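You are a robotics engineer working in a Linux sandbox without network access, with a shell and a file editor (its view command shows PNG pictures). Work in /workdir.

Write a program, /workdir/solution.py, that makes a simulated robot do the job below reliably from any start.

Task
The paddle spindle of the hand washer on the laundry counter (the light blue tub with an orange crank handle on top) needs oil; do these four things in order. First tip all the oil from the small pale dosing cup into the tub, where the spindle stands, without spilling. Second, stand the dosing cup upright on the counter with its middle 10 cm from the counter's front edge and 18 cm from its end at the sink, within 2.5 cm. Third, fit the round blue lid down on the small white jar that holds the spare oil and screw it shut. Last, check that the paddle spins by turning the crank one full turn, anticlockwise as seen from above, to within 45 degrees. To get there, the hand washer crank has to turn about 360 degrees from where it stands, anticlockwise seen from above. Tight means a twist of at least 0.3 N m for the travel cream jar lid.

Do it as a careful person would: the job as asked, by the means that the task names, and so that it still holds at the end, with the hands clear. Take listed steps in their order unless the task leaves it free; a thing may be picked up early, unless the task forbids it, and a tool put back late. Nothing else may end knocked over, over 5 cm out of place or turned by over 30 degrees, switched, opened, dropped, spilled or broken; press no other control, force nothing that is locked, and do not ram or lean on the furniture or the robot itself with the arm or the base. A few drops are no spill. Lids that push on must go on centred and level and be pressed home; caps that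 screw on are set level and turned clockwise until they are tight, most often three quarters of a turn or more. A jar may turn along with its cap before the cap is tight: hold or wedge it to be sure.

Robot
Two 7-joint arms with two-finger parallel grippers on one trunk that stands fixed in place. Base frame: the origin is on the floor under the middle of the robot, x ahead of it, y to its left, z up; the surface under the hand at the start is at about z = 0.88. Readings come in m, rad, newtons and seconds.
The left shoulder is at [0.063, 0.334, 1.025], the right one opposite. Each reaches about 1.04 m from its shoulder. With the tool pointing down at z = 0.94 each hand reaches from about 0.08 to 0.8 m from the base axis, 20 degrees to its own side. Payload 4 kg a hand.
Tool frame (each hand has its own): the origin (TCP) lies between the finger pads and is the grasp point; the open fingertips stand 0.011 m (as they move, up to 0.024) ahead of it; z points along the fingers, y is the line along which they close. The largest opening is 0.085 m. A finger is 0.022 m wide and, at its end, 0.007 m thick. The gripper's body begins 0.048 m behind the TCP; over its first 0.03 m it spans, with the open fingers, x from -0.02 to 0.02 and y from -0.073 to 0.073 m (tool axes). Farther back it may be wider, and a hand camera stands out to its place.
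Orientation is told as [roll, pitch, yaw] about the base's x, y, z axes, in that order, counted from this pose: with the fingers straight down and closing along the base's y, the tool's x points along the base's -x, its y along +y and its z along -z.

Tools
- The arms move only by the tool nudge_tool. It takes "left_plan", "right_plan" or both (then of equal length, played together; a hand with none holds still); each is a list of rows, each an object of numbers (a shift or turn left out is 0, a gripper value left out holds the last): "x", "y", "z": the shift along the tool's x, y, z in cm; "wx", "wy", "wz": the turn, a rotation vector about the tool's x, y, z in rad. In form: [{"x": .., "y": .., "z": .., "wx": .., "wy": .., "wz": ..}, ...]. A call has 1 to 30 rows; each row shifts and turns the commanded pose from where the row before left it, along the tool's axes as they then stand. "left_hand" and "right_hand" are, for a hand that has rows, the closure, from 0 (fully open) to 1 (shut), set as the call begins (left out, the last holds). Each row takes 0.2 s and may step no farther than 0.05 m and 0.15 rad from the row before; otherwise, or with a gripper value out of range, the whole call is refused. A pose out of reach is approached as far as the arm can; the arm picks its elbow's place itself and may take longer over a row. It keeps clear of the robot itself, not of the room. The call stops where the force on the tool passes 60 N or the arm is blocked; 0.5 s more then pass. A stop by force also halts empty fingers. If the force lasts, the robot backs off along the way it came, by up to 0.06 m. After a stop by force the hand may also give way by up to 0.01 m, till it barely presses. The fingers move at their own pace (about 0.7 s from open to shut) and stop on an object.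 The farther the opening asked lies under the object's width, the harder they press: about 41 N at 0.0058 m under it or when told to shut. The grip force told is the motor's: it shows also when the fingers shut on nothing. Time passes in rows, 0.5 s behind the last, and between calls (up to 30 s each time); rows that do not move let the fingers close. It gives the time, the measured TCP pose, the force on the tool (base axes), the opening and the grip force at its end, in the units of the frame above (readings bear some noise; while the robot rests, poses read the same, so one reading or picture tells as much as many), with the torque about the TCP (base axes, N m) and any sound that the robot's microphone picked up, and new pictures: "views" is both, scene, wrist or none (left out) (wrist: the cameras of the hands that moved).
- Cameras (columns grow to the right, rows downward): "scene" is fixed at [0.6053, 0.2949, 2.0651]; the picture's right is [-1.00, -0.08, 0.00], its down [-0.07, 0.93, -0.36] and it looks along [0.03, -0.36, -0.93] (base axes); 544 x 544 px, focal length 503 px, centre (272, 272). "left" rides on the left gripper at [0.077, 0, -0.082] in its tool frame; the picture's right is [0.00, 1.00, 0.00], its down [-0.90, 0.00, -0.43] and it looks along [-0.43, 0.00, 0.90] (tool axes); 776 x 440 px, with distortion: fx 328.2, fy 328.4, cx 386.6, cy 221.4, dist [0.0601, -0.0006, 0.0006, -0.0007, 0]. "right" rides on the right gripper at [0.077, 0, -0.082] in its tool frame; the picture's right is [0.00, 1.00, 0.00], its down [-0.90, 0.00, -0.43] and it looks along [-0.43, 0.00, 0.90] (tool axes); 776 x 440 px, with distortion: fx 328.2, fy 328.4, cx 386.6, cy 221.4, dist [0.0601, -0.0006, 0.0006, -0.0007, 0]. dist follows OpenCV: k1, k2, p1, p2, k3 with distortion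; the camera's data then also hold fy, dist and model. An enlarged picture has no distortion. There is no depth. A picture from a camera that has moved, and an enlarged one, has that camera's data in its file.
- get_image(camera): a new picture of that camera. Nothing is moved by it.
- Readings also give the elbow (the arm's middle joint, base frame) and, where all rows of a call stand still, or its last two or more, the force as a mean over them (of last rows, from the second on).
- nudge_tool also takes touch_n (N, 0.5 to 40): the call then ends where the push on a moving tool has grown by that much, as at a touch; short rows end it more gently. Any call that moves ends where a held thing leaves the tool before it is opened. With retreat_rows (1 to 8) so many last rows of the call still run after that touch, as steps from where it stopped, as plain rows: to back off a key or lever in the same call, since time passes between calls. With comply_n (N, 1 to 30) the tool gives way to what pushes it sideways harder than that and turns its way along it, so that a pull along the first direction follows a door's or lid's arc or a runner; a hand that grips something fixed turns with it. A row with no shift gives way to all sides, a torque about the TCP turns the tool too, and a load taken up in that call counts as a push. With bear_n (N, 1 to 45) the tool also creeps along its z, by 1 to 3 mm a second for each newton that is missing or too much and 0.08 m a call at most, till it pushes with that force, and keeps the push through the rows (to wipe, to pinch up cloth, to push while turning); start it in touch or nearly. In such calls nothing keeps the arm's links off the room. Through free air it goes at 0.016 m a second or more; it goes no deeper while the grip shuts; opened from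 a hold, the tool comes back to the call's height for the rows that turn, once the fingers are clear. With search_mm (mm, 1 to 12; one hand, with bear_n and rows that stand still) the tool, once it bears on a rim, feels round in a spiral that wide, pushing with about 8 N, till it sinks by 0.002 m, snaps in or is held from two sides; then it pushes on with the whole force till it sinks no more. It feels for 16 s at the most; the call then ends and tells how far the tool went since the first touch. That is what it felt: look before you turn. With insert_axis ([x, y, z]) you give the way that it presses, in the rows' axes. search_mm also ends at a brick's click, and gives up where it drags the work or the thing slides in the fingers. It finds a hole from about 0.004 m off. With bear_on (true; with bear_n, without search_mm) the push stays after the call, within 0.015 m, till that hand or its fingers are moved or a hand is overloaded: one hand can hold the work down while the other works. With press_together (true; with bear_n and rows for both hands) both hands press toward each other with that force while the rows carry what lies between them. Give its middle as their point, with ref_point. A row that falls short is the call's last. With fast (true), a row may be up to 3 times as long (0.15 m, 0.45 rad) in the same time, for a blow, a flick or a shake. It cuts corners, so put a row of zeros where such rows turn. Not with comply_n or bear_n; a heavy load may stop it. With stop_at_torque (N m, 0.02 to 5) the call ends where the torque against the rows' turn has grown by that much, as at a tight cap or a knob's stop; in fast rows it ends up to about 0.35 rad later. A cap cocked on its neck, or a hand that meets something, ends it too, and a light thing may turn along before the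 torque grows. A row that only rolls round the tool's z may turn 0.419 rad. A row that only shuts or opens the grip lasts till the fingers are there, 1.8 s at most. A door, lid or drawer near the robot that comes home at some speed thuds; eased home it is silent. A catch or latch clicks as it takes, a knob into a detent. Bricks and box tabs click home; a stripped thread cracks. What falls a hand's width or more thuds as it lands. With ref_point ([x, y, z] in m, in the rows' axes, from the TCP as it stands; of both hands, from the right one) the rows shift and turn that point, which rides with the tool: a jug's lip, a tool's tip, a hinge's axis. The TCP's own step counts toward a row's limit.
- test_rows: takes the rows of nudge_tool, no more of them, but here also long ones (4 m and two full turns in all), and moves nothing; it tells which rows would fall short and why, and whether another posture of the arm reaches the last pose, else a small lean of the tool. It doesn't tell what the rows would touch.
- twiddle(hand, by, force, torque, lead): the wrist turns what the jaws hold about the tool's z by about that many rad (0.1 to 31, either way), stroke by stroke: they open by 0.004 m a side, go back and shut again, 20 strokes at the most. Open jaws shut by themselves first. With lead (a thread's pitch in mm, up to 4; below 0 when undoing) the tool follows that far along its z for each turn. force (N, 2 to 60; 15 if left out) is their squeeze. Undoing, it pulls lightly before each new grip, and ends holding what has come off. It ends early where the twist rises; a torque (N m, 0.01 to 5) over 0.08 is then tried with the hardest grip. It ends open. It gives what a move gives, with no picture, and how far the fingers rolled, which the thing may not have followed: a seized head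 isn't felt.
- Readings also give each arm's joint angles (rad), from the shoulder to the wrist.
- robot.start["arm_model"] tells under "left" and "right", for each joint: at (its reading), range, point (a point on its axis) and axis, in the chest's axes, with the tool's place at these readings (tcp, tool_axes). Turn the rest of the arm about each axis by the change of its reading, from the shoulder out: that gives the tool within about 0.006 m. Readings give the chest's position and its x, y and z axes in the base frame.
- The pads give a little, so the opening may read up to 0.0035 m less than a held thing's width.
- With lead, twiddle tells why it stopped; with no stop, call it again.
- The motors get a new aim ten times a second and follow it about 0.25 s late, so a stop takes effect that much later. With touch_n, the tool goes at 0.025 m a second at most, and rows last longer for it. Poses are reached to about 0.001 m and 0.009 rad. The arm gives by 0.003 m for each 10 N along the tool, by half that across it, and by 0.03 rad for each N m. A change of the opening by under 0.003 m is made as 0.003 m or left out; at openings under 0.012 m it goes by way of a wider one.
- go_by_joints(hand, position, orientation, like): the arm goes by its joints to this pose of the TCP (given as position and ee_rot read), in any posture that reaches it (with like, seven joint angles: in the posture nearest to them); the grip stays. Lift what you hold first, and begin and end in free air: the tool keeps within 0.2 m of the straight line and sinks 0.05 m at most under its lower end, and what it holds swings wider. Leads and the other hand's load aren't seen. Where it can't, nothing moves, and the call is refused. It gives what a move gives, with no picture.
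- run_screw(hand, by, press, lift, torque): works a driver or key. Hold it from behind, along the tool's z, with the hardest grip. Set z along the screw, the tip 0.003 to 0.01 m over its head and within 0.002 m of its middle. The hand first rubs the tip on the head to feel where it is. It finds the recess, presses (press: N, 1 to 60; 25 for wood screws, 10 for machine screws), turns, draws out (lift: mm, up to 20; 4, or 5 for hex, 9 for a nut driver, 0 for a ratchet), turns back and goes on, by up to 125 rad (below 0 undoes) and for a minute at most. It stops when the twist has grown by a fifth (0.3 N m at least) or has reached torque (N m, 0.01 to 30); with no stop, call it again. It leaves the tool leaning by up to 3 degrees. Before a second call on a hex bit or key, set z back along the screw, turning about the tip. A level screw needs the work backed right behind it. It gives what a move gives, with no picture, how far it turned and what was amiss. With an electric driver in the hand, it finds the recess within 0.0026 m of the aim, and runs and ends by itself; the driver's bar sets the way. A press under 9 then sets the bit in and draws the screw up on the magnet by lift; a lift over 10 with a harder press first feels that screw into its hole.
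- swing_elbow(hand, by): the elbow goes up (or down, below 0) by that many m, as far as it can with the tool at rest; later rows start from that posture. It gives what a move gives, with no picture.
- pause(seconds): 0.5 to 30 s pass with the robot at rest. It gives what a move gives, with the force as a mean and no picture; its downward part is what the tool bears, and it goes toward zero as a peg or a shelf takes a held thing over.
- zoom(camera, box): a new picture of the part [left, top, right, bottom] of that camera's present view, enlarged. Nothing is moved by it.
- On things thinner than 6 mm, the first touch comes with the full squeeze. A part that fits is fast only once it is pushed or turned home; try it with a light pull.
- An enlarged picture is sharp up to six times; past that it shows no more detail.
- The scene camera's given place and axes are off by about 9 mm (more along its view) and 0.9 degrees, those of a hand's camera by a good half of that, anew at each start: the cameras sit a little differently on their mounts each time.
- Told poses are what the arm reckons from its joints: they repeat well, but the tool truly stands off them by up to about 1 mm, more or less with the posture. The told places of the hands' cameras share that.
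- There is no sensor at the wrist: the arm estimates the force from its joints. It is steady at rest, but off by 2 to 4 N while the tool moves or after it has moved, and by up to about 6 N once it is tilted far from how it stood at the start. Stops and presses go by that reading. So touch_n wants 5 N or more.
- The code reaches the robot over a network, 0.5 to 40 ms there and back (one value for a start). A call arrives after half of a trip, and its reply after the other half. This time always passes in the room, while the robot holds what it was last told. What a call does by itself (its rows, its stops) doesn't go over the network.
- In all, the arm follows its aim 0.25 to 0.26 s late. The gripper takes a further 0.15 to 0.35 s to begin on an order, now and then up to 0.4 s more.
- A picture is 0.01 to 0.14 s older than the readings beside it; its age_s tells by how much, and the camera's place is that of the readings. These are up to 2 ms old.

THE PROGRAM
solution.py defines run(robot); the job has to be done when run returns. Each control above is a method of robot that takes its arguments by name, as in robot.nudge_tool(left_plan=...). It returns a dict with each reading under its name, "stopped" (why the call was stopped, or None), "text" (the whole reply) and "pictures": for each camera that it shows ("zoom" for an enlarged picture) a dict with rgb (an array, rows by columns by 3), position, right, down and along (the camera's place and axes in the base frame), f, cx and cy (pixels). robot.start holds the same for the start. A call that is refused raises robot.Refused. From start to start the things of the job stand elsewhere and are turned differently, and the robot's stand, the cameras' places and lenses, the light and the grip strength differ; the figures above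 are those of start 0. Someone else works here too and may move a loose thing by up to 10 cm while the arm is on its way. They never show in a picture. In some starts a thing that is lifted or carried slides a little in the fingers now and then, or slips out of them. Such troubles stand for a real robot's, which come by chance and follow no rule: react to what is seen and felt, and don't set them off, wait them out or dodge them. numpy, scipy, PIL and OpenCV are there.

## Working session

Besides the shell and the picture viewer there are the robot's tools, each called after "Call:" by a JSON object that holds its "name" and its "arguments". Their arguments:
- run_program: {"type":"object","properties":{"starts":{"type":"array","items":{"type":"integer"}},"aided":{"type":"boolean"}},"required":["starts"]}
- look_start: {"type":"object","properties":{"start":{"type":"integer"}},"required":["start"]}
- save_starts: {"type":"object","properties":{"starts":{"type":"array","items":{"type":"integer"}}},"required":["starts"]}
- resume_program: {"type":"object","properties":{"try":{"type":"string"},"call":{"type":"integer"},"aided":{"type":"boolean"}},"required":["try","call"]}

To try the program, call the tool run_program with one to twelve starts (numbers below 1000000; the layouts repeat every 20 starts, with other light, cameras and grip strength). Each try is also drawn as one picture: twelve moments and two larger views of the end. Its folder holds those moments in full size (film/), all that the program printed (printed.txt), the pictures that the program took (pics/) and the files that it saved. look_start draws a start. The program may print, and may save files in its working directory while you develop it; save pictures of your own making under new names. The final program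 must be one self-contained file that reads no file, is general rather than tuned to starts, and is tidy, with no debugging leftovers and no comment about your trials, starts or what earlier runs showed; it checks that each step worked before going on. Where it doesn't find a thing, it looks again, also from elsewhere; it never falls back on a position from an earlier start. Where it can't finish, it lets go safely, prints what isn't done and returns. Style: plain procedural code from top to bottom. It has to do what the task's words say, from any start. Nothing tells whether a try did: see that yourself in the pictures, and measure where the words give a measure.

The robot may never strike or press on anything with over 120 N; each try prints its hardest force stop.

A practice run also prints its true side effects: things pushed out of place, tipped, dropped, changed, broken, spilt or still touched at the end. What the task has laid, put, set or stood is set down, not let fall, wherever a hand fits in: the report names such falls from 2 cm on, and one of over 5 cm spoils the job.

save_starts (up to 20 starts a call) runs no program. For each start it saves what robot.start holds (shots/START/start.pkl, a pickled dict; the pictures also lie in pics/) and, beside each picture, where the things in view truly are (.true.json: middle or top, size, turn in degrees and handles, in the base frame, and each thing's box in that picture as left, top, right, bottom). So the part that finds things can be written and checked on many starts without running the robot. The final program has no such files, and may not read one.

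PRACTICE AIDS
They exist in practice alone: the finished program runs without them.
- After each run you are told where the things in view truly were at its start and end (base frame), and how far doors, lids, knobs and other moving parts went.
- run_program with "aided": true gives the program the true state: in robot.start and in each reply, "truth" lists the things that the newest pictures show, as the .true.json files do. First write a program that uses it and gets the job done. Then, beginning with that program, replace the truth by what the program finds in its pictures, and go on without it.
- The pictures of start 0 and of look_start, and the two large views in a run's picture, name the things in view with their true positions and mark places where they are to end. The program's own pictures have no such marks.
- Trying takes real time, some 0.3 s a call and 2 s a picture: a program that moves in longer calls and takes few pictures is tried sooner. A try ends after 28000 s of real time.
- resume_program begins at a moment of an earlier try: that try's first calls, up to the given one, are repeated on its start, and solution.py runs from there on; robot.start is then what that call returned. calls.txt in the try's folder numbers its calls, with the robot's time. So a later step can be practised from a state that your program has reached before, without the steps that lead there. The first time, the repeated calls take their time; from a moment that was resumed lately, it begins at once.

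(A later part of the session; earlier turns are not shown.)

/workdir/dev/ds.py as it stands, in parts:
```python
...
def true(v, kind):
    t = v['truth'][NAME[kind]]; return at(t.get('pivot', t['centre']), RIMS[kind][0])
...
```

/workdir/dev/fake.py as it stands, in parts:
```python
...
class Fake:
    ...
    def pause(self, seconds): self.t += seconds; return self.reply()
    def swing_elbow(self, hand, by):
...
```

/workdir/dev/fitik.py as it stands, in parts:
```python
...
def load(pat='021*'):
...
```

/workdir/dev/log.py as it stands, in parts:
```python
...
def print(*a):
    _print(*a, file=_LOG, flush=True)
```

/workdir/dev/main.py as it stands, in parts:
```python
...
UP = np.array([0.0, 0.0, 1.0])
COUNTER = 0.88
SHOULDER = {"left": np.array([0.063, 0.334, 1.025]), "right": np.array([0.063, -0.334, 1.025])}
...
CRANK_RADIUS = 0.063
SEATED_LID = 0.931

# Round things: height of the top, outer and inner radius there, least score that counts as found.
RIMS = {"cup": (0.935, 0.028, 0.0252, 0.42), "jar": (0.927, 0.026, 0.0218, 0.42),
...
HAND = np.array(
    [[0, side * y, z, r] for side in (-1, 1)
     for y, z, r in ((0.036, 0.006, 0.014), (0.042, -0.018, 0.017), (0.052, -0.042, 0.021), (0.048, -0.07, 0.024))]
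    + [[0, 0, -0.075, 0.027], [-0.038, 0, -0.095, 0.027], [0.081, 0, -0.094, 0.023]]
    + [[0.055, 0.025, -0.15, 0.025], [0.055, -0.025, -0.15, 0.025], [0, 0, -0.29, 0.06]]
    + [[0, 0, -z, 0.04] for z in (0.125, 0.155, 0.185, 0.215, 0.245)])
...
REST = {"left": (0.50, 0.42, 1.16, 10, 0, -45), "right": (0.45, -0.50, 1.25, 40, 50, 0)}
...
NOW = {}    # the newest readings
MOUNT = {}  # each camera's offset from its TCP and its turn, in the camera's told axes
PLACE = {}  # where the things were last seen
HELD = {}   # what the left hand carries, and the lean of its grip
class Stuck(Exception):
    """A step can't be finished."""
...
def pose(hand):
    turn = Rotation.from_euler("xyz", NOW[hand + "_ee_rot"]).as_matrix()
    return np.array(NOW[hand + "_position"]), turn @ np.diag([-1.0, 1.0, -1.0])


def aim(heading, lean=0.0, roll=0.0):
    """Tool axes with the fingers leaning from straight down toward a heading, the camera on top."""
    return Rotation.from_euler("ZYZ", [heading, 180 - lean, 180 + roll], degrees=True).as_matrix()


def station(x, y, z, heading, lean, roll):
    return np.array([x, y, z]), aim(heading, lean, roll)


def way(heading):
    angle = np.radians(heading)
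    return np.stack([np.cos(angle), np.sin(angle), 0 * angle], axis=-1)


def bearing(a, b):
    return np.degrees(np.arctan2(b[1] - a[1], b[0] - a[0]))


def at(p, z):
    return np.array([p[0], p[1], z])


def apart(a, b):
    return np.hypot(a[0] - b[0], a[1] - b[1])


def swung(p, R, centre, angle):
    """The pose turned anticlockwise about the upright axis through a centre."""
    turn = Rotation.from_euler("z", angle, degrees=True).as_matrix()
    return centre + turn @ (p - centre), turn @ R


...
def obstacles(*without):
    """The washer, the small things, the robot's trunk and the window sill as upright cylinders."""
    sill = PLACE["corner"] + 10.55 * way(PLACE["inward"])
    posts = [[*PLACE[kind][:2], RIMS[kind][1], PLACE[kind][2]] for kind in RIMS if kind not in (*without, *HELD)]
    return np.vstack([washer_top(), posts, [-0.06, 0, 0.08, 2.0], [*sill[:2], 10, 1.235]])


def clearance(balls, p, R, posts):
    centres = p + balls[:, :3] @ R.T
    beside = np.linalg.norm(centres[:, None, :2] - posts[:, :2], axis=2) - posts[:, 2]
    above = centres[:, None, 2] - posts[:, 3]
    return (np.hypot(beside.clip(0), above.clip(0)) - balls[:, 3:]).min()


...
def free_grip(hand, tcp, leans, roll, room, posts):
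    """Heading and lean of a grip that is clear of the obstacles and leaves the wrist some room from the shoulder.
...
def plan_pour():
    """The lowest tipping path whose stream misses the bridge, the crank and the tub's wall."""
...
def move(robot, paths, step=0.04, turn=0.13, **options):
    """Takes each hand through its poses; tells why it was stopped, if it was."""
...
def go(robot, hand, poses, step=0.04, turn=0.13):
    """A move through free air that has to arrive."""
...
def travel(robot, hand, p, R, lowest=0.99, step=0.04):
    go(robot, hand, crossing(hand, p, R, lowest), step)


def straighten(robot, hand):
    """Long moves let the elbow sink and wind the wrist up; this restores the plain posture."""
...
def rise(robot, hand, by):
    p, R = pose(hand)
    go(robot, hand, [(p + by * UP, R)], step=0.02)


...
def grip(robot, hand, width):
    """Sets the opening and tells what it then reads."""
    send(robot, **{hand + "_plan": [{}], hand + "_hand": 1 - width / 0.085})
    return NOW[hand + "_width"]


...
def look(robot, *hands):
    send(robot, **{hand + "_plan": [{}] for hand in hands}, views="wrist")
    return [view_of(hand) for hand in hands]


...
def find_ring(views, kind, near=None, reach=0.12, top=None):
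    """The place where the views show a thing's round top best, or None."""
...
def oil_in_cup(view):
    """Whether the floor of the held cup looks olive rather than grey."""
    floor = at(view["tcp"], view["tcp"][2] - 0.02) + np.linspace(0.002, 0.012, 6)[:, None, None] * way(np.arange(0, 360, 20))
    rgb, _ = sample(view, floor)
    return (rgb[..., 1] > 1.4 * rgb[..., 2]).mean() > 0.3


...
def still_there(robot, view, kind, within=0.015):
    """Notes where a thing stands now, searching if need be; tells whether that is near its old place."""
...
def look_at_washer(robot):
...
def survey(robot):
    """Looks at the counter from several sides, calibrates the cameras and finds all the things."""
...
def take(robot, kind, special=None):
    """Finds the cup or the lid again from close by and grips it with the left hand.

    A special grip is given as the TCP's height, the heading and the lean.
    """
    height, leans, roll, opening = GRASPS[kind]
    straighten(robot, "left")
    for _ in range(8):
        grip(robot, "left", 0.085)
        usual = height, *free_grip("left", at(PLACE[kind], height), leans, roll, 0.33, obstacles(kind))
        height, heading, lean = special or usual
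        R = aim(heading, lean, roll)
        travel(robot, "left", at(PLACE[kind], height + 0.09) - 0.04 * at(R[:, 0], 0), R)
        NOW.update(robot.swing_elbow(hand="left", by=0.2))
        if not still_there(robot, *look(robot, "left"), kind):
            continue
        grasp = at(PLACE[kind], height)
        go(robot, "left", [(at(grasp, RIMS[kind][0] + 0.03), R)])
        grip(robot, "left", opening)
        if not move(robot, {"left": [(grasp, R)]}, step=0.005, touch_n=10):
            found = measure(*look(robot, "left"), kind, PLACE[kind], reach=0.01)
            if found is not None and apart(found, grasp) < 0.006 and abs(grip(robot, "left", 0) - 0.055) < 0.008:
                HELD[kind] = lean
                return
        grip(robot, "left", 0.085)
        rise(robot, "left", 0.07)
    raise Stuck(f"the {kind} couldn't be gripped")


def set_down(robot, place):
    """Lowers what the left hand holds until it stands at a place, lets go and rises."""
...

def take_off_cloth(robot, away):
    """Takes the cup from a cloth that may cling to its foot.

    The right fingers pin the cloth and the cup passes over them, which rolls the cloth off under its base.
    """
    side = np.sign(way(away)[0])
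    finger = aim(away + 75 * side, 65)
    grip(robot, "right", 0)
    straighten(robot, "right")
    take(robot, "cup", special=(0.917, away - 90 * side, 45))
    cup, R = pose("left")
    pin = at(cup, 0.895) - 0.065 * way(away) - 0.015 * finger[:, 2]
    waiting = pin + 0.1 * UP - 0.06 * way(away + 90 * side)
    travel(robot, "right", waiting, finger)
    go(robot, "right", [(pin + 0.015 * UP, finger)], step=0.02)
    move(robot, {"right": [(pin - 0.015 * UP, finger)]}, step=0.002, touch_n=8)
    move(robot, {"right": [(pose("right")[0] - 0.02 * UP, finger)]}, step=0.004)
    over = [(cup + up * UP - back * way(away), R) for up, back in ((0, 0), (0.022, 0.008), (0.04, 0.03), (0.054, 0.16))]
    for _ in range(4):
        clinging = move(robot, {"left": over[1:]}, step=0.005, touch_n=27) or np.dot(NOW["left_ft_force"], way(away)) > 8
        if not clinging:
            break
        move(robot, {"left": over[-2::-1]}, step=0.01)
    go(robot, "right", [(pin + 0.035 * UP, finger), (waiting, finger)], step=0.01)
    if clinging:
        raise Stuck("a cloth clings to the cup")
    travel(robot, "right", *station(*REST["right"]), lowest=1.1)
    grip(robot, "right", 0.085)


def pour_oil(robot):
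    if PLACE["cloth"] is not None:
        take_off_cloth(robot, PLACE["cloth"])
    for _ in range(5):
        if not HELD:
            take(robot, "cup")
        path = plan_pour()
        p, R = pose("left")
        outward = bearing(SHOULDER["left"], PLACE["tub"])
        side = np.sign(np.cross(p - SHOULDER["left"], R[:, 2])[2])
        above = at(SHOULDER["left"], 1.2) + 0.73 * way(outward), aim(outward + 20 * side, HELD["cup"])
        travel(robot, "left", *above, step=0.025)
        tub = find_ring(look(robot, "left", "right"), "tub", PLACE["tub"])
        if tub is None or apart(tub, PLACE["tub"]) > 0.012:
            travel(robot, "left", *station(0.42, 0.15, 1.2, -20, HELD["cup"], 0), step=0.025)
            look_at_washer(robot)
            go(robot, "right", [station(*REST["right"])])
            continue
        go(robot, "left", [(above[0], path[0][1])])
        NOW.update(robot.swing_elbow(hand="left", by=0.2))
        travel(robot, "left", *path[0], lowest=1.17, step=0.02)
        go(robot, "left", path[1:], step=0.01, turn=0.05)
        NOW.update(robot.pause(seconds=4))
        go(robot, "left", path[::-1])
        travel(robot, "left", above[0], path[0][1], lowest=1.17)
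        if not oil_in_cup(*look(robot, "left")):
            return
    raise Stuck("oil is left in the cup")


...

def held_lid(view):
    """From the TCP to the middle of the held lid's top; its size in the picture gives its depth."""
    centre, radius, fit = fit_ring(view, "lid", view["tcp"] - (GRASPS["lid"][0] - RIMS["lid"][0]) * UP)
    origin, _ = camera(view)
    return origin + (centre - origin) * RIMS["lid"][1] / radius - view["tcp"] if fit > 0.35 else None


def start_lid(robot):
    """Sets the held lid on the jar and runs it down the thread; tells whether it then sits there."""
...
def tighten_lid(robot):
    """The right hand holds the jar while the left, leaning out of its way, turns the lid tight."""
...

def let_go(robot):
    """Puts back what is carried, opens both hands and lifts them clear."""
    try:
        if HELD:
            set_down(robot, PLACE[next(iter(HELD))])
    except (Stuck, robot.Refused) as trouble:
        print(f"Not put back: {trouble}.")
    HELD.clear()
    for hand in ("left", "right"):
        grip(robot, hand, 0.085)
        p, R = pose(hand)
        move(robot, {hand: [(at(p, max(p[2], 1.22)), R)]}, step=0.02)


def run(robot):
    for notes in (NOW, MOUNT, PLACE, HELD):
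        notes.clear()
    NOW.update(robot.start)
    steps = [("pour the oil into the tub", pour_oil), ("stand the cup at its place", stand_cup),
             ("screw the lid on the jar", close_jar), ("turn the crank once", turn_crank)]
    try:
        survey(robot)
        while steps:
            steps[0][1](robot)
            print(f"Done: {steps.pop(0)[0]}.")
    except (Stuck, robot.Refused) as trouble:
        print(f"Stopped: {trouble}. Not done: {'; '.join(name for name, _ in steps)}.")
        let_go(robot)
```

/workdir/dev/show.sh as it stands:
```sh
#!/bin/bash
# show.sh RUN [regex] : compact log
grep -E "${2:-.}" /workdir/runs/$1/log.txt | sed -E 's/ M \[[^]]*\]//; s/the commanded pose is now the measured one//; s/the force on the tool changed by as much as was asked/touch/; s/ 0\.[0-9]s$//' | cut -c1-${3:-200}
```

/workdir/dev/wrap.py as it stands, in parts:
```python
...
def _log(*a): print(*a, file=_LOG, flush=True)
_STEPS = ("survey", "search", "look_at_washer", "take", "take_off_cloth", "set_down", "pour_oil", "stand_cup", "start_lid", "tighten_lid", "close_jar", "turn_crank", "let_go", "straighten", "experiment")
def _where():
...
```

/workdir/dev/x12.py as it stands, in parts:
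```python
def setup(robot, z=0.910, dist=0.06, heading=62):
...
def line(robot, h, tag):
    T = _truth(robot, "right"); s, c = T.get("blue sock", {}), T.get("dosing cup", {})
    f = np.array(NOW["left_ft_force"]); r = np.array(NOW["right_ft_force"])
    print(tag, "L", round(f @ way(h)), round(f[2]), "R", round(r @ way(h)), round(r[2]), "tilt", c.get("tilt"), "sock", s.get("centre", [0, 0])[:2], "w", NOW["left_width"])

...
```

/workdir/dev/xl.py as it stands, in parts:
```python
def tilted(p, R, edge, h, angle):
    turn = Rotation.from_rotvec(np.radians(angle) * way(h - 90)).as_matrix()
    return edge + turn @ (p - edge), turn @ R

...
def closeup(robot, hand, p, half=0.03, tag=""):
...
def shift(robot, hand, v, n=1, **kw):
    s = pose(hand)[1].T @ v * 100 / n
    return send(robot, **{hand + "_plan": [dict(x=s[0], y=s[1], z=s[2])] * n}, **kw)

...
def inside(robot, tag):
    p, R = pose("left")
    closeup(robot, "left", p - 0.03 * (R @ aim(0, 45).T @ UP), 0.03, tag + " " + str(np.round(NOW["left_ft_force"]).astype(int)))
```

View /tmp/m.png

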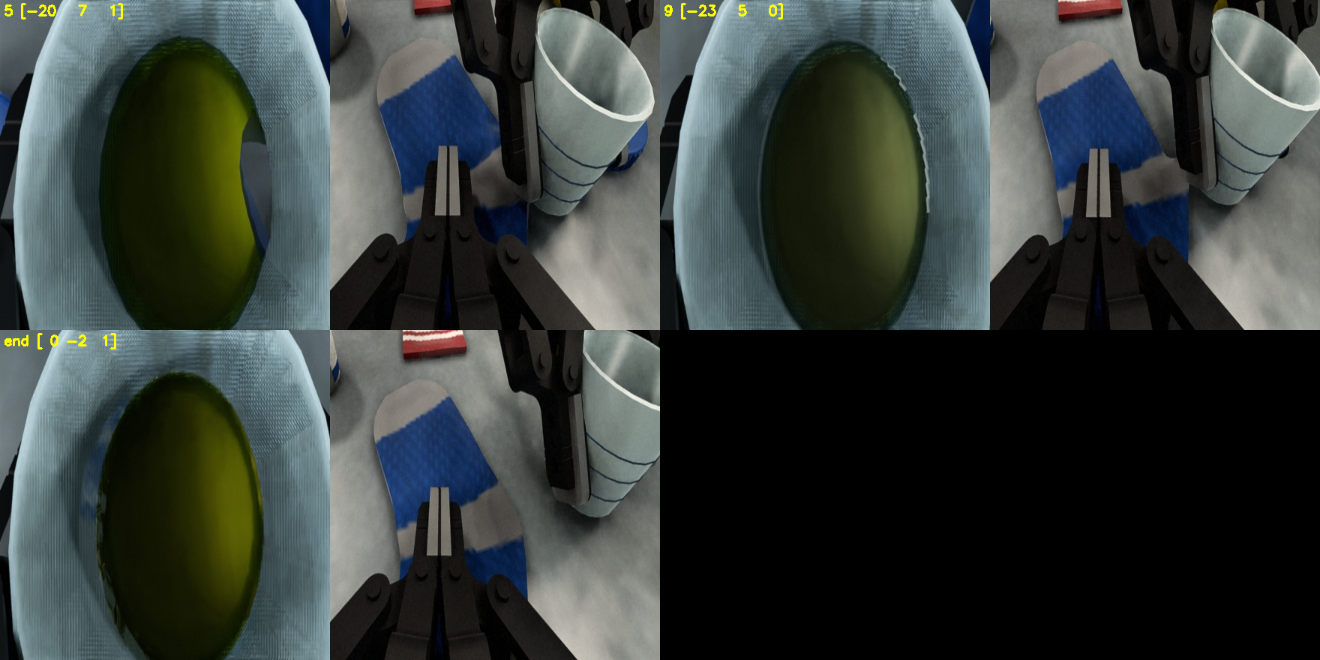

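```bash
cd /workdir/dev; python - <<'E'
s=open('main.py').read()
a=s.index('def take_off_cloth'); b=s.index('def pour_oil')
s=s[:a]+'''def take_off_cloth(robot, away):
    """Takes the cup from a cloth that may cling to its foot: the right fingers pin the cloth, the left draw the cup off."""
    first_seen = PLACE["cup"]
    side = np.sign(way(away - 90) @ (first_seen - SHOULDER["left"]))
    grip(robot, "right", 0)
    straighten(robot, "right")
    take(robot, "cup", special=(away - 90 * side, 45))
    cup, R = pose("left")
    clinging = False
    if apart(cup, first_seen) < 0.02:
        spot = at(cup, 0.895) - 0.058 * way(away)
        left_hand = np.array([[*(cup + R @ ball[:3])[:2], ball[3], cup[2] + R[2] @ ball[:3] + ball[3]] for ball in HAND[8:]])
        finger = aim(*free_grip("right", spot, (65,), 0, 0.265, np.vstack([obstacles(), left_hand])))
        pin = spot - 0.015 * finger[:, 2]
        waiting = pin + 0.1 * UP - 0.06 * at(finger[:, 2], 0)
        travel(robot, "right", waiting, finger)
        go(robot, "right", [(pin + 0.015 * UP, finger)], step=0.02)
        move(robot, {"right": [(pin - 0.015 * UP, finger)]}, step=0.002, touch_n=8)
        for _ in range(10):
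            if NOW["right_ft_force"][2] < 42:
                move(robot, {"right": [(pose("right")[0] - 0.005 * UP, finger)]}, step=0.003)
        slack = np.array(NOW["left_ft_force"])
        for n, drawn in enumerate(np.arange(0.012, 0.085, 0.008)):
            _, twisted = swung(cup, R, cup, TWIST * (-1) ** n * (drawn > 0.025))
            move(robot, {"left": [(cup + 0.014 * UP + drawn * way(away), twisted)]}, step=0.003, turn=0.07)
            clinging = (slack - NOW["left_ft_force"]) @ way(away) > 5
            if drawn > 0.04 and not clinging:
                break
        go(robot, "right", [(pin + 0.035 * UP, finger), (waiting, finger)], step=0.01)
    travel(robot, "right", *station(*REST["right"]), lowest=1.1)
    grip(robot, "right", 0.085)
    if clinging:
        raise Stuck("a cloth clings to the cup")


'''+s[b:]
s=s.replace('''    A special grip is given as the TCP's height, the heading and the lean.
''','''    A special grip is given as its heading and lean.
''')
s=s.replace('''        usual = height, *free_grip("left", at(PLACE[kind], height), leans, roll, 0.33, obstacles(kind))
        height, heading, lean = special or usual
''','''        heading, lean = special or free_grip("left", at(PLACE[kind], height), leans, roll, 0.33, obstacles(kind))
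''')
s=s.replace("SEATED_LID = 0.931\n","SEATED_LID = 0.931\nTWIST = 12\n")
open('main.py','w').write(s)
E
cat > t6.py <<'E'
from main import *
import json
for n in (8,9,15,19):
    T={}
    import glob
    for f in glob.glob(f'/workdir/shots/{n}/pics/*.true.json'):
        for t in json.load(open(f)) if isinstance(json.load(open(f)),list) else json.load(open(f)).get('things',[]): T[t['name']]=t
    top=np.array(T['laundry counter']['top']); k=T['hand washer crank']
    PLACE.update(cup=at(T['dosing cup']['centre'],.935),jar=at(T['travel cream jar']['centre'],.927),lid=at(top+[.152,-.32,0],.892),tub=at(k['pivot'],1.04),crank=bearing(k['pivot'],k['handles'][0]),bridge=T['hand washer']['yaw']+90,corner=at(top-[.148,.75,0],0),inward=0)
    HELD['cup']=45
    for away in {8:(-17,-7),9:(-17,-7),15:(-8,10,28),19:(bearing(top-[0,.295,0],PLACE['cup']),)}[n]:
        side=np.sign(way(away-90)@(PLACE['cup']-SHOULDER['left']))
        cup,R=at(PLACE['cup'],.91),aim(away-90*side,45)
        spot = at(cup, 0.895) - 0.058 * way(away)
        left_hand = np.array([[*(cup + R @ ball[:3])[:2], ball[3], cup[2] + R[2] @ ball[:3] + ball[3]] for ball in HAND[8:]])
        g=free_grip("right", spot, (65,), 0, 0.265, np.vstack([obstacles(), left_hand])); F=aim(*g)
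        print(n,round(away),'left',round(away-90*side),'right',np.round(g),'clear',round(clearance(HAND,spot-0.015*F[:,2],F,obstacles()),3),round(clearance(HAND,spot-0.015*F[:,2],F,left_hand),3), 'left clear', round(clearance(HAND,cup,R,obstacles()),3))
E
python t6.py
```

```text
8 -17 left -107 right [11. 65.] clear 0.097 0.029 left clear 0.011
8 -7 left -97 right [21. 65.] clear 0.094 0.029 left clear 0.009
9 -17 left -107 right [13. 65.] clear 0.062 0.028 left clear 0.008
9 -7 left -97 right [22. 65.] clear 0.083 0.028 left clear 0.006
15 -8 left -98 right [18. 65.] clear 0.095 0.029 left clear 0.023
15 10 left -80 right [37. 65.] clear 0.081 0.029 left clear 0.03
15 28 left -62 right [56. 65.] clear 0.065 0.029 left clear 0.04
19 -30 left -120 right [-2. 65.] clear 0.087 0.029 left clear 0.018
```

```bash
cd /workdir/dev; cat > x10.py <<'E'

def experiment(robot):
    NOW.update(robot.start)
    survey(robot)
    try: take_off_cloth(robot, PLACE["cloth"])
    except Stuck as e: print(e)
    rise(robot, "left", 0.08)
    print("away", PLACE["cloth"], NOW["left_finger_force"])
E
cat main.py x10.py wrap.py > ../solution.py
cat > pull.sh <<'E'
#!/bin/bash
python - "$@" <<'P'
import json,sys,numpy as np
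for r in sys.argv[1:]:
    C=[json.loads(l) for l in open(f'/workdir/runs/{r}/calls.jsonl')]
    C=[c for c in C if c['tag'].startswith('take_off')]
    print(r,'L',[round(float(np.hypot(*c['r']['left_ft_force'][:2]))) for c in C if 'left_plan' in c['kw']],'pin',[round(c['r']['right_ft_force'][2]) for c in C if 'left_plan' in c['kw']], 'q', np.round([c['r']['right_joint angles'] for c in C if 'left_plan' in c['kw']][:1],1).tolist())
P
E
chmod +x pull.sh
```

```text
(no output)
```

Call:
{"name": "run_program", "arguments": {"starts": [29], "aided": true}}

```text
start 29: the program ran to its end; ended at 96 s after 49 calls; force stops 0; side effects: sock blue was pushed out of place; dose cup is still touched; picture: runs/060_start29/film.png
truly, at the start (base frame, m): dosing cup middle [0.502, 0.068, 0.911], turned -159.0 degrees; hand washer middle [0.636, -0.259, 0.98], turned 92.0 degrees; laundry counter top [0.428, 0.38, 0.88], turned -90.0 degrees; travel cream jar middle [0.392, 0.233, 0.903], turned 114.0 degrees; hand washer crank middle [0.663, -0.258, 1.028], turned to -0.0 degrees (shut 0.0, open 360.0); blue sock middle [0.429, 0.085, 0.883], its own corners [[0.478, 0.159, 0.883], [0.42, 0.182, 0.883], [0.352, 0.019, 0.883], [0.409, -0.028, 0.883]], 100% lying open; scouring sponge middle [0.4, -0.32, 0.896]; travel cream jar lid middle [0.58, 0.06, 0.886], turned 90.0 degrees; red sock middle [0.536, 0.304, 0.883], its own corners [[0.557, 0.392, 0.883], [0.494, 0.394, 0.883], [0.486, 0.215, 0.883], [0.555, 0.189, 0.883]], 100% lying open
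truly, at the end (base frame, m): dosing cup middle [0.603, 0.044, 1.016], turned -163.0 degrees; hand washer middle [0.636, -0.259, 0.98], turned 92.0 degrees; laundry counter top [0.428, 0.38, 0.88], turned -90.0 degrees; travel cream jar middle [0.392, 0.233, 0.903], turned 114.0 degrees; hand washer crank middle [0.663, -0.258, 1.028], turned to -0.0 degrees (shut 0.0, open 360.0); blue sock middle [0.589, 0.051, 0.918], its own corners [[0.63, 0.052, 0.921], [0.619, 0.099, 0.882], [0.546, -0.007, 0.883], [0.62, -0.014, 0.887]], 52% lying open; travel cream jar lid middle [0.587, 0.062, 0.886], turned 90.0 degrees; laundry soap bar middle [0.66, 0.17, 0.893], turned 90.0 degrees; mould remover spray middle [0.83, 0.0, 1.015], turned -180.0 degrees; scrubbing brush middle [0.78, 0.167, 0.922], turned 95.0 degrees; red sock middle [0.536, 0.304, 0.883], its own corners [[0.557, 0.392, 0.883], [0.494, 0.394, 0.883], [0.486, 0.215, 0.883], [0.555, 0.189, 0.883]], 100% lying open; tap spout middle [0.754, -0.7, 1.13], turned to 0.0 degrees (shut 0.0, open 60.0); scouring sponge middle [0.4, -0.32, 0.896]
truly, parts that move: hand washer crank turns from 0 (shut) to 360 (open) degrees: -0 at the start, -0 to -0 on the way, -0 at the end; tap spout turns from 0 (shut) to 60 (open) degrees: 0 at the start, 0 to 0 on the way, 0 at the end
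a cloth clings to the cup
away -18.05422788579505 26.2
```

```bash
cd /workdir/dev; ./pull.sh 060_start29; ./show.sh 060_start29 "take_off.* r t|free_grip|MOVED" 150 | sed -E 's/q \[[^]]*\] //' | tail -22
```

```text
060_start29 L [9, 16, 21, 24, 28, 29, 30, 33, 31, 31] pin [48, 44, 39, 35, 33, 34, 34, 34, 33, 34] q [[1.4, 0.8, 0.1, 2.1, 2.0, 1.0, -2.9]]
   MOVED blue sock [0.433, 0.082, 0.883] -> [0.44, 0.081, 0.884] None
   MOVED dosing cup [0.511, 0.066, 0.922] -> [0.52, 0.062, 0.922] 4
   MOVED blue sock [0.44, 0.081, 0.884] -> [0.448, 0.079, 0.884] None
   MOVED dosing cup [0.52, 0.062, 0.922] -> [0.528, 0.062, 0.922] 5
   MOVED blue sock [0.448, 0.079, 0.884] -> [0.454, 0.076, 0.884] None
   MOVED dosing cup [0.528, 0.062, 0.922] -> [0.536, 0.056, 0.922] 6
   MOVED blue sock [0.454, 0.076, 0.884] -> [0.462, 0.073, 0.884] None
   MOVED dosing cup [0.536, 0.056, 0.922] -> [0.543, 0.058, 0.922] 6
   MOVED dosing cup [0.543, 0.058, 0.922] -> [0.556, 0.051, 0.927] 6
   MOVED blue sock [0.465, 0.07, 0.884] -> [0.48, 0.066, 0.884] None
   MOVED dosing cup [0.56, 0.052, 0.925] -> [0.569, 0.047, 0.924] 6
   MOVED dosing cup [0.569, 0.047, 0.924] -> [0.576, 0.047, 0.924] 6
   MOVED dosing cup [0.576, 0.047, 0.924] -> [0.588, 0.044, 0.927] 6
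   MOVED blue sock [0.491, 0.061, 0.884] -> [0.502, 0.059, 0.885] None
45 take_off_cloth:668 r t84.4 [0.3714, 0.0794, 0.9792] F [-0.5, 1.4, 1.4] w 0.0 24.0 {right: 14} 
   MOVED dosing cup [0.588, 0.044, 0.927] -> [0.604, 0.044, 0.936] 5
   MOVED blue sock [0.502, 0.059, 0.885] -> [0.544, 0.058, 0.89] None
46 take_off_cloth:668 r t85.5 [0.3846, 0.0719, 1.0014] F [-0.3, 1.4, 1.0] w 0.0 23.2 {right: 3} 
47 take_off_cloth:669 r t92.4 [0.4485, -0.5005, 1.2513] F [-1.5, -0.2, 0.1] w 0.0 23.0 {right: 27} 
48 take_off_cloth:670 r t94.1 [0.4485, -0.5002, 1.251] F [0.0, -0.4, -0.2] w 0.0851 0.1 {right: 1, right_hand: 0.0}
   MOVED dosing cup [0.604, 0.044, 0.936] -> [0.603, 0.044, 1.016] 5
   MOVED blue sock [0.544, 0.058, 0.89] -> [0.589, 0.051, 0.918] None
```

```bash
cd /workdir/dev; cat > x13.py <<'E'

def draw(robot, h, slope, tilt):
    p, R = pose("left")
    foot = at(p, 0.883) - 0.022 * way(h)
    shift(robot, "right", -0.031 * UP, 6)
    F = []
    for k in range(14):
        d = 0.006 * (k + 1)
        q, Rt = tilted(p, R, foot, h, tilt * min(1, (k + 1) / 2))
        move(robot, {"left": [(q + d * way(h) + (0.002 + (0.02 + d) * np.tan(np.radians(slope))) * UP, Rt)]}, step=0.003, turn=0.06)
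        F.append(round(-np.array(NOW["left_ft_force"]) @ way(h)))
        if k in (4,): line(robot, h, k); inside(robot, str(k)); closeup(robot, "right", at(pose("left")[0], 0.89) - 0.04 * way(h), 0.07)
        if NOW["stopped"] or (max(F) > 8 and F[-1] < 4) or F[-1] > 42: break
    print(F); line(robot, h, "end")
    inside(robot, "end"); closeup(robot, "right", at(pose("left")[0], 0.89) - 0.04 * way(h), 0.07)

def experiment(robot):
    cup, sock, h = setup(robot, z=0.914, dist=0.062)
    draw(robot, h, 8, 22)
E
cat main.py xl.py x12.py x13.py wrap.py > ../solution.py
```

```text
(no output)
```

Call:
{"name": "run_program", "arguments": {"starts": [29], "aided": true}}

```text
start 29: the program ran to its end; ended at 38 s after 33 calls; force stops 0; side effects: dose cup is still touched; sock blue is still touched; picture: runs/061_start29/film.png
truly, at the start (base frame, m): dosing cup middle [0.502, 0.068, 0.911], turned -159.0 degrees; hand washer middle [0.636, -0.259, 0.98], turned 92.0 degrees; laundry counter top [0.428, 0.38, 0.88], turned -90.0 degrees; travel cream jar middle [0.392, 0.233, 0.903], turned 114.0 degrees; hand washer crank middle [0.663, -0.258, 1.028], turned to -0.0 degrees (shut 0.0, open 360.0); blue sock middle [0.429, 0.085, 0.883], its own corners [[0.478, 0.159, 0.883], [0.42, 0.182, 0.883], [0.352, 0.019, 0.883], [0.409, -0.028, 0.883]], 100% lying open; scouring sponge middle [0.4, -0.32, 0.896]; travel cream jar lid middle [0.58, 0.06, 0.886], turned 90.0 degrees; red sock middle [0.536, 0.304, 0.883], its own corners [[0.557, 0.392, 0.883], [0.494, 0.394, 0.883], [0.486, 0.215, 0.883], [0.555, 0.189, 0.883]], 100% lying open
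truly, at the end (base frame, m): dosing cup middle [0.571, 0.053, 0.932], turned -156.0 degrees; hand washer middle [0.636, -0.259, 0.98], turned 92.0 degrees; laundry counter top [0.428, 0.38, 0.88], turned -90.0 degrees; travel cream jar middle [0.392, 0.233, 0.903], turned 114.0 degrees; hand washer crank middle [0.663, -0.258, 1.028], turned to -0.0 degrees (shut 0.0, open 360.0); blue sock middle [0.438, 0.085, 0.883], its own corners [[0.493, 0.154, 0.883], [0.438, 0.184, 0.883], [0.357, 0.023, 0.883], [0.411, -0.027, 0.881]], 100% lying open; travel cream jar lid middle [0.58, 0.06, 0.886], turned 90.0 degrees; laundry soap bar middle [0.66, 0.17, 0.893], turned 90.0 degrees; scrubbing brush middle [0.78, 0.167, 0.922], turned 95.0 degrees; red sock middle [0.536, 0.304, 0.883], its own corners [[0.557, 0.392, 0.883], [0.494, 0.394, 0.883], [0.486, 0.215, 0.883], [0.555, 0.189, 0.883]], 100% lying open; mould remover spray middle [0.83, 0.0, 1.015], turned -180.0 degrees; scouring sponge middle [0.4, -0.32, 0.896]; canvas shoe middle [0.7, 0.48, 0.943], turned 98.0 degrees
truly, parts that move: hand washer crank turns from 0 (shut) to 360 (open) degrees: -0 at the start, -0 to -0 on the way, -0 at the end; top middle laundry counter drawer slides from 0 (shut) to 380 (open) mm: 0 at the start, 0 to 0 on the way, 0 at the end
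h -13 grip 26.6
4 L 0 1 R -2 47 tilt 19 sock [0.438, 0.085] w 0.0555
[3, 3, 1, 0, 0, 2, 2, 1, 1, 0, 2, 0, 2, 2]
end L -2 0 R -2 47 tilt 19 sock [0.438, 0.085] w 0.0555
```

```bash
cd /workdir/dev; python -c "
import cv2
a=cv2.imread('../runs/061_start29/close.png'); cv2.imwrite('/tmp/m.png',cv2.resize(a,None,fx=0.7,fy=0.7))"; sed -i 's/if NOW\["stopped"\] or (max(F) > 8 and F\[-1\] < 4)/if NOW["stopped"] or (k > 6 and F[-1] < 4)/' x13.py; cat main.py xl.py x12.py x13.py wrap.py > ../solution.py
```

```text
(no output)
```

View /tmp/m.png

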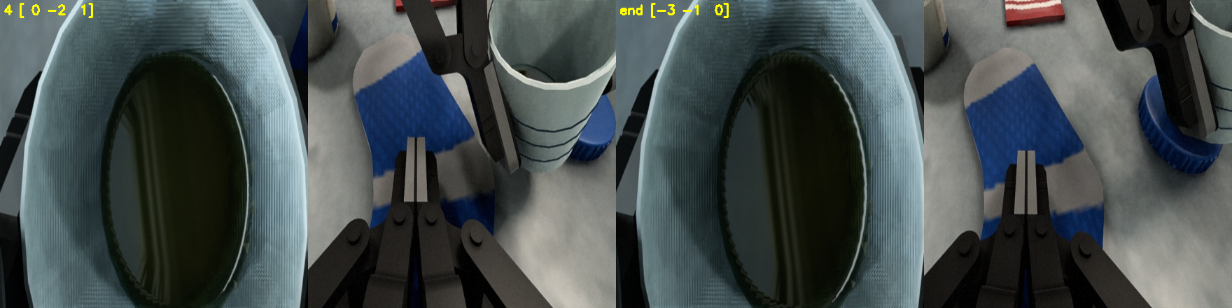

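Call:
{"name": "run_program", "arguments": {"starts": [48,55], "aided": true}}

```text
start 48: the program ran to its end; ended at 32 s after 27 calls; force stops 0; side effects: dose cup is still touched; sock blue is still touched; picture: runs/062_start48/film.png
truly, at the start (base frame, m): dosing cup middle [0.498, 0.119, 0.911], turned 109.0 degrees; hand washer middle [0.655, -0.18, 0.98], turned -29.0 degrees; laundry counter top [0.428, 0.43, 0.88], turned -90.0 degrees; travel cream jar middle [0.423, 0.375, 0.903], turned -86.0 degrees; hand washer crank middle [0.642, -0.203, 1.028], turned to 0.0 degrees (shut 0.0, open 360.0); scouring sponge middle [0.4, -0.27, 0.896]; blue sock middle [0.429, 0.136, 0.883], its own corners [[0.477, 0.21, 0.883], [0.419, 0.235, 0.883], [0.354, 0.065, 0.883], [0.414, 0.022, 0.883]], 100% lying open; travel cream jar lid middle [0.58, 0.11, 0.886], turned 90.0 degrees
truly, at the end (base frame, m): dosing cup middle [0.531, 0.11, 0.928], turned 106.0 degrees; hand washer middle [0.655, -0.18, 0.98], turned -29.0 degrees; laundry counter top [0.428, 0.43, 0.88], turned -90.0 degrees; travel cream jar middle [0.423, 0.375, 0.903], turned -86.0 degrees; hand washer crank middle [0.642, -0.203, 1.028], turned to 0.0 degrees (shut 0.0, open 360.0); blue sock middle [0.442, 0.137, 0.883], its own corners [[0.49, 0.208, 0.883], [0.434, 0.236, 0.883], [0.37, 0.063, 0.883], [0.433, 0.025, 0.883]], 100% lying open; travel cream jar lid middle [0.58, 0.11, 0.886], turned 90.0 degrees; laundry soap bar middle [0.66, 0.22, 0.893], turned 90.0 degrees; red sock middle [0.536, 0.354, 0.883], its own corners [[0.557, 0.442, 0.883], [0.494, 0.444, 0.883], [0.486, 0.264, 0.883], [0.555, 0.239, 0.883]], 100% lying open; scrubbing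 brush middle [0.78, 0.217, 0.922], turned 95.0 degrees; mould remover spray middle [0.83, 0.05, 1.015], turned -180.0 degrees; scouring sponge middle [0.4, -0.27, 0.896]
truly, parts that move: hand washer crank turns from 0 (shut) to 360 (open) degrees: 0 at the start, 0 to 0 on the way, 0 at the end; top middle laundry counter drawer slides from 0 (shut) to 380 (open) mm: 0 at the start, 0 to 0 on the way, 0 at the end
h -14 grip 24.6
4 L -1 0 R -4 43 tilt 18 sock [0.442, 0.137] w 0.0538
[4, 6, 11, 2, 1, 2, 3, 3]
end L -3 -2 R -4 43 tilt 18 sock [0.442, 0.137] w 0.0538

start 55: the program ran to its end; ended at 33 s after 27 calls; force stops 0; side effects: dose cup is still touched; sock blue is still touched; picture: runs/062_start55/film.png
truly, at the start (base frame, m): dosing cup middle [0.499, 0.162, 0.909], turned -49.0 degrees; hand washer middle [0.665, -0.163, 0.98], turned 166.0 degrees; laundry counter top [0.428, 0.43, 0.88], turned -90.0 degrees; travel cream jar middle [0.304, 0.348, 0.903], turned -17.0 degrees; hand washer crank middle [0.672, -0.137, 1.028], turned to 0.0 degrees (shut 0.0, open 360.0); blue sock middle [0.428, 0.135, 0.883], its own corners [[0.477, 0.21, 0.883], [0.419, 0.234, 0.883], [0.35, 0.068, 0.883], [0.407, 0.021, 0.883]], 100% lying open; scouring sponge middle [0.4, -0.27, 0.896]
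truly, at the end (base frame, m): dosing cup middle [0.532, 0.173, 0.924], turned -53.0 degrees; hand washer middle [0.665, -0.163, 0.98], turned 166.0 degrees; laundry counter top [0.428, 0.43, 0.88], turned -90.0 degrees; travel cream jar middle [0.304, 0.348, 0.903], turned -17.0 degrees; hand washer crank middle [0.672, -0.137, 1.028], turned to 0.0 degrees (shut 0.0, open 360.0); blue sock middle [0.433, 0.137, 0.883], its own corners [[0.487, 0.208, 0.883], [0.43, 0.235, 0.883], [0.353, 0.07, 0.883], [0.411, 0.025, 0.884]], 100% lying open; travel cream jar lid middle [0.58, 0.11, 0.886], turned 90.0 degrees; laundry soap bar middle [0.66, 0.22, 0.893], turned 90.0 degrees; red sock middle [0.536, 0.354, 0.883], its own corners [[0.557, 0.442, 0.883], [0.494, 0.444, 0.883], [0.486, 0.265, 0.883], [0.555, 0.239, 0.883]], 100% lying open; scrubbing brush middle [0.78, 0.217, 0.922], turned 95.0 degrees; mould remover spray middle [0.83, 0.05, 1.015], turned -180.0 degrees; canvas shoe middle [0.7, 0.53, 0.943], turned 98.0 degrees; scouring sponge middle [0.4, -0.27, 0.896]; green flannel middle [0.437, 0.603, 0.883], its own corners [[0.574, 0.461, 0.886], [0.581, 0.721, 0.888], [0.317, 0.735, 0.883], [0.309, 0.475, 0.883]], 100% lying open
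truly, parts that move: hand washer crank turns from 0 (shut) to 360 (open) degrees: 0 at the start, 0 to 0 on the way, 0 at the end; top middle laundry counter drawer slides from 0 (shut) to 380 (open) mm: 0 at the start, 0 to 0 on the way, 0 at the end
h 21 grip 41.7
4 L -1 -1 R -5 45 tilt 18 sock [0.433, 0.137] w 0.0536
[2, 3, 6, 4, 1, 1, 0, 0]
end L 0 0 R -5 45 tilt 18 sock [0.433, 0.137] w 0.0536
```

```bash
cd /workdir/dev; python - <<'E'
s=open('main.py').read()
a=s.index('def take_off_cloth'); b=s.index('def held_lid')
s=s[:a]+'''def pin_cloth(robot, spot, posts):
    """Presses the shut right fingers on a spot of a cloth; gives the poses that lead away from it."""
    R = aim(*free_grip("right", spot, (65,), 0, 0.265, posts))
    pin = spot - 0.015 * R[:, 2]
    waiting = pin + 0.1 * UP - 0.06 * at(R[:, 2], 0)
    travel(robot, "right", waiting, R)
    go(robot, "right", [(pin + 0.015 * UP, R)], step=0.02)
    move(robot, {"right": [(pin - 0.015 * UP, R)]}, step=0.002, touch_n=8)
    for _ in range(10):
        if NOW["right_ft_force"][2] < 35:
            move(robot, {"right": [(pose("right")[0] - 0.005 * UP, R)]}, step=0.003)
    return [(pin + 0.04 * UP, R), (waiting, R)]


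def draw_cup(robot, away):
    """Leans the held cup toward the pinned cloth and draws it off; tells whether it came free."""
    cup, R = pose("left")
    foot, slack = at(cup, COUNTER + 0.003) - 0.022 * way(away), np.array(NOW["left_ft_force"])
    for tilt in (24, 32):
        turn = Rotation.from_rotvec(tilt * way(away - 90), degrees=True).as_matrix()
        path = [(foot + turn @ (cup - foot) + out * way(away) + up * UP, turn @ R) for out, up in ((0.012, 0.007), (0.055, 0.013))]
        move(robot, {"left": path}, step=0.002, turn=0.04)
        if (slack - NOW["left_ft_force"]) @ way(away) < 8:
            go(robot, "left", [(cup + 0.06 * way(away) + 0.03 * UP, R)], turn=0.06)
            return True
        move(robot, {"left": [path[0], (cup, R)]}, step=0.005, turn=0.06)
    return False


def take_off_cloth(robot, away):
    """Takes the cup from a cloth that may cling to its foot, while the right hand keeps the cloth in place."""
    first_seen, free = PLACE["cup"], True
    side = np.sign(way(away - 90) @ (first_seen - SHOULDER["left"]))
    grip(robot, "right", 0)
    straighten(robot, "right")
    take(robot, "cup", special=(0.914, away - 90 * side, 45))
    cup, R = pose("left")
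    if apart(cup, first_seen) < 0.02:
        balls = [*zip(cup + HAND[9:, :3] @ R.T, HAND[9:, 3]), (cup + 0.06 * way(away), 0.03)]
        posts = np.vstack([obstacles(), [[x, y, radius, z + radius] for (x, y, z), radius in balls]])
        retreat = pin_cloth(robot, at(cup, 0.895) - 0.062 * way(away), posts)
        free = draw_cup(robot, away)
        go(robot, "right", retreat, step=0.01)
    travel(robot, "right", *station(*REST["right"]), lowest=1.1)
    grip(robot, "right", 0.085)
    if not free:
        raise Stuck("a cloth clings to the cup")


def pour_oil(robot):
    cloth = PLACE.pop("cloth", None)
    if cloth is not None:
        take_off_cloth(robot, cloth)
    for _ in range(5):
        if not HELD:
            take(robot, "cup")
        path = plan_pour()
        p, R = pose("left")
        outward = bearing(SHOULDER["left"], PLACE["tub"])
        side = np.sign(np.cross(p - SHOULDER["left"], R[:, 2])[2])
        above = at(SHOULDER["left"], 1.2) + 0.73 * way(outward), aim(outward + 20 * side, HELD["cup"])
        travel(robot, "left", *above, step=0.025)
        tub = find_ring(look(robot, "left", "right"), "tub", PLACE["tub"])
        if tub is None or apart(tub, PLACE["tub"]) > 0.012:
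            travel(robot, "left", *station(0.42, 0.15, 1.2, -20, HELD["cup"], 0), step=0.025)
            look_at_washer(robot)
            go(robot, "right", [station(*REST["right"])])
            continue
        go(robot, "left", [(above[0], path[0][1])])
        NOW.update(robot.swing_elbow(hand="left", by=0.2))
        travel(robot, "left", *path[0], lowest=1.17, step=0.02)
        go(robot, "left", path[1:], step=0.01, turn=0.05)
        NOW.update(robot.pause(seconds=4))
        go(robot, "left", path[::-1])
        travel(robot, "left", above[0], path[0][1], lowest=1.17)
        if not oil_in_cup(*look(robot, "left")):
            return
    raise Stuck("oil is left in the cup")


def stand_cup(robot):
    goal = PLACE["corner"] + 0.10 * way(PLACE["inward"]) + 0.18 * way(PLACE["inward"] + 90)
    for _ in range(4):
        if not HELD:
            take(robot, "cup")
        set_down(robot, goal)
        still_there(robot, *look(robot, "left"), "cup")
        if apart(PLACE["cup"], goal) < 0.015:
            return
    raise Stuck("the cup doesn't stand at its place")


'''+s[b:]
s=s.replace('''    A special grip is given as its heading and lean.
''','''    A special grip is given as the TCP's height, the heading and the lean.
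''')
s=s.replace('''        heading, lean = special or free_grip("left", at(PLACE[kind], height), leans, roll, 0.33, obstacles(kind))
''','''        usual = height, *free_grip("left", at(PLACE[kind], height), leans, roll, 0.33, obstacles(kind))
        height, heading, lean = special or usual
''')
s=s.replace("TWIST = 12\n","")
s=s.replace('''        try:
            if not HELD:
                take(robot, "lid")
            if start_lid(robot):
                return tighten_lid(robot)
        except Slipped as slip:
            print(f"Once more: {slip}.")
''','''        if not HELD:
            take(robot, "lid")
        if start_lid(robot):
            return tighten_lid(robot)
''')
a=s.index('def let_go')
s=s[:a]+'''def persist(robot, step):
    """Does a step, and takes it up again when the carried thing slips out of the fingers."""
    for _ in range(4):
        try:
            return step(robot)
        except Slipped as slip:
            print(f"Once more: {slip}.")
    raise Stuck("things keep slipping out of the fingers")


def let_go(robot):
    """Puts back what is carried, opens both hands and lifts them clear."""
    for hand in ("right", "left"):
        try:
            if hand == "left" and HELD:
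                set_down(robot, PLACE[next(iter(HELD))])
        except (Stuck, robot.Refused) as trouble:
            print(f"Not put back: {trouble}.")
            HELD.clear()
            p, R = pose(hand)
            move(robot, {hand: [(at(p, COUNTER), R)]}, step=0.005, touch_n=6)
        carried = HELD.copy()
        HELD.clear()
        grip(robot, hand, 0.085)
        p, R = pose(hand)
        p = p - 0.05 * R[:, 2]
        move(robot, {hand: [(p, R), (at(p, max(p[2], 1.18)), R)]}, step=0.02)
        HELD.update(carried)


def run(robot):
    for notes in (NOW, MOUNT, PLACE, HELD):
        notes.clear()
    NOW.update(robot.start)
    steps = [("pour the oil into the tub", pour_oil), ("stand the cup at its place", stand_cup),
             ("screw the lid on the jar", close_jar), ("turn the crank once", turn_crank)]
    try:
        survey(robot)
        while steps:
            persist(robot, steps[0][1])
            print(f"Done: {steps.pop(0)[0]}.")
    except (Stuck, robot.Refused) as trouble:
        print(f"Stopped: {trouble}. Not done: {'; '.join(name for name, _ in steps)}.")
        let_go(robot)
'''
a=s.index('def let_go'); b=s.index('def run(')
s=s[:a]+'''def withdraw(robot, hand):
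    grip(robot, hand, 0.085)
    p, R = pose(hand)
    p = p - 0.05 * R[:, 2]
    move(robot, {hand: [(p, R), (at(p, max(p[2], 1.18)), R)]}, step=0.02)


def let_go(robot):
    """Puts back what is carried, or else lowers it where it is; opens both hands and lifts them clear."""
    try:
        withdraw(robot, "right")
        if HELD:
            set_down(robot, PLACE[next(iter(HELD))])
    except (Stuck, robot.Refused) as trouble:
        print(f"Not put back: {trouble}.")
    if HELD:
        HELD.clear()
        p, R = pose("left")
        move(robot, {"left": [(at(p, COUNTER), R)]}, step=0.005, touch_n=6)
    withdraw(robot, "left")


'''+s[b:]
open('main.py','w').write(s)
E
sed -i 's/"take_off_cloth", /"take_off_cloth", "pin_cloth", "draw_cup", /' wrap.py
sed -i "s/c\['tag'\].startswith('take_off')/c['tag'].startswith('draw_cup')/" pull.sh
cat main.py x10.py wrap.py > ../solution.py
python - <<'E'
import glob,re
for f in sorted(glob.glob('/workdir/runs/0[2-6]*/log.txt')):
    L=open(f).read().split('\n'); seen=set(); last=''
    for l in L:
        m=re.match(r'\d+ (\w+):\d+ \w t([\d.]+)',l)
        if m: last=m.group(1)+' t'+m.group(2)
        m=re.match(r'\s+MOVED (.*?) \[(.*?)\] -> \[(.*?)\]',l)
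        if m and m.group(1) not in seen and 'sock' not in m.group(1):
            seen.add(m.group(1)); a,b=[[float(x) for x in m.group(i).split(',')] for i in (2,3)]
            if abs(a[2]-b[2])<0.004 and ((a[0]-b[0])**2+(a[1]-b[1])**2)**.5>0.02: print(f.split('/')[-2],m.group(1),a,b,last)
E
```

```text
036_start28 travel cream jar lid [0.58, 0.11, 0.886] [0.63, 0.113, 0.886] set_down t105.5
040_start29 hand washer [0.636, -0.259, 0.98] [0.7, -0.253, 0.98] take_off_cloth t55.3
055_start110 hand washer [0.677, -0.219, 0.98] [0.737, -0.228, 0.98] take t33.7
```

Call:
{"name": "run_program", "arguments": {"starts": [35], "aided": true}}

```text
start 35: the program ran to its end; ended at 88 s after 42 calls; force stops 0; side effects: dose cup is still touched; picture: runs/063_start35/film.png
truly, at the start (base frame, m): dosing cup middle [0.499, 0.162, 0.909], turned -49.0 degrees; hand washer middle [0.665, -0.163, 0.98], turned 166.0 degrees; laundry counter top [0.428, 0.43, 0.88], turned -90.0 degrees; travel cream jar middle [0.304, 0.348, 0.903], turned -17.0 degrees; hand washer crank middle [0.672, -0.137, 1.028], turned to 0.0 degrees (shut 0.0, open 360.0); scouring sponge middle [0.4, -0.27, 0.896]; blue sock middle [0.428, 0.135, 0.883], its own corners [[0.477, 0.21, 0.883], [0.419, 0.234, 0.883], [0.35, 0.068, 0.883], [0.407, 0.021, 0.883]], 100% lying open
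truly, at the end (base frame, m): dosing cup middle [0.558, 0.153, 1.02], turned -50.0 degrees; hand washer middle [0.665, -0.163, 0.98], turned 166.0 degrees; laundry counter top [0.428, 0.43, 0.88], turned -90.0 degrees; travel cream jar middle [0.304, 0.348, 0.903], turned -17.0 degrees; hand washer crank middle [0.672, -0.137, 1.028], turned to 0.0 degrees (shut 0.0, open 360.0); travel cream jar lid middle [0.58, 0.11, 0.886], turned 90.0 degrees; laundry soap bar middle [0.66, 0.22, 0.893], turned 90.0 degrees; blue sock middle [0.44, 0.135, 0.883], its own corners [[0.464, 0.219, 0.883], [0.401, 0.225, 0.883], [0.384, 0.051, 0.883], [0.451, 0.02, 0.883]], 100% lying open; red sock middle [0.536, 0.354, 0.883], its own corners [[0.557, 0.442, 0.883], [0.494, 0.444, 0.883], [0.486, 0.265, 0.883], [0.555, 0.239, 0.883]], 100% lying open; scrubbing brush middle [0.78, 0.217, 0.922], turned 95.0 degrees; mould remover spray middle [0.83, 0.05, 1.015], turned -180.0 degrees; tap spout middle [0.754, -0.65, 1.13], turned to 0.0 degrees (shut 0.0, open 60.0); canvas shoe middle [0.7, 0.53, 0.943], turned 98.0 degrees; scouring sponge middle [0.4, -0.27, 0.896]
truly, parts that move: hand washer crank turns from 0 (shut) to 360 (open) degrees: 0 at the start, 0 to 0 on the way, 0 at the end; tap spout turns from 0 (shut) to 60 (open) degrees: 0 at the start, 0 to 0 on the way, 0 at the end; top middle laundry counter drawer slides from 0 (shut) to 380 (open) mm: 0 at the start, 0 to 0 on the way, 0 at the end
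away -8.369431703695835 23.8
```

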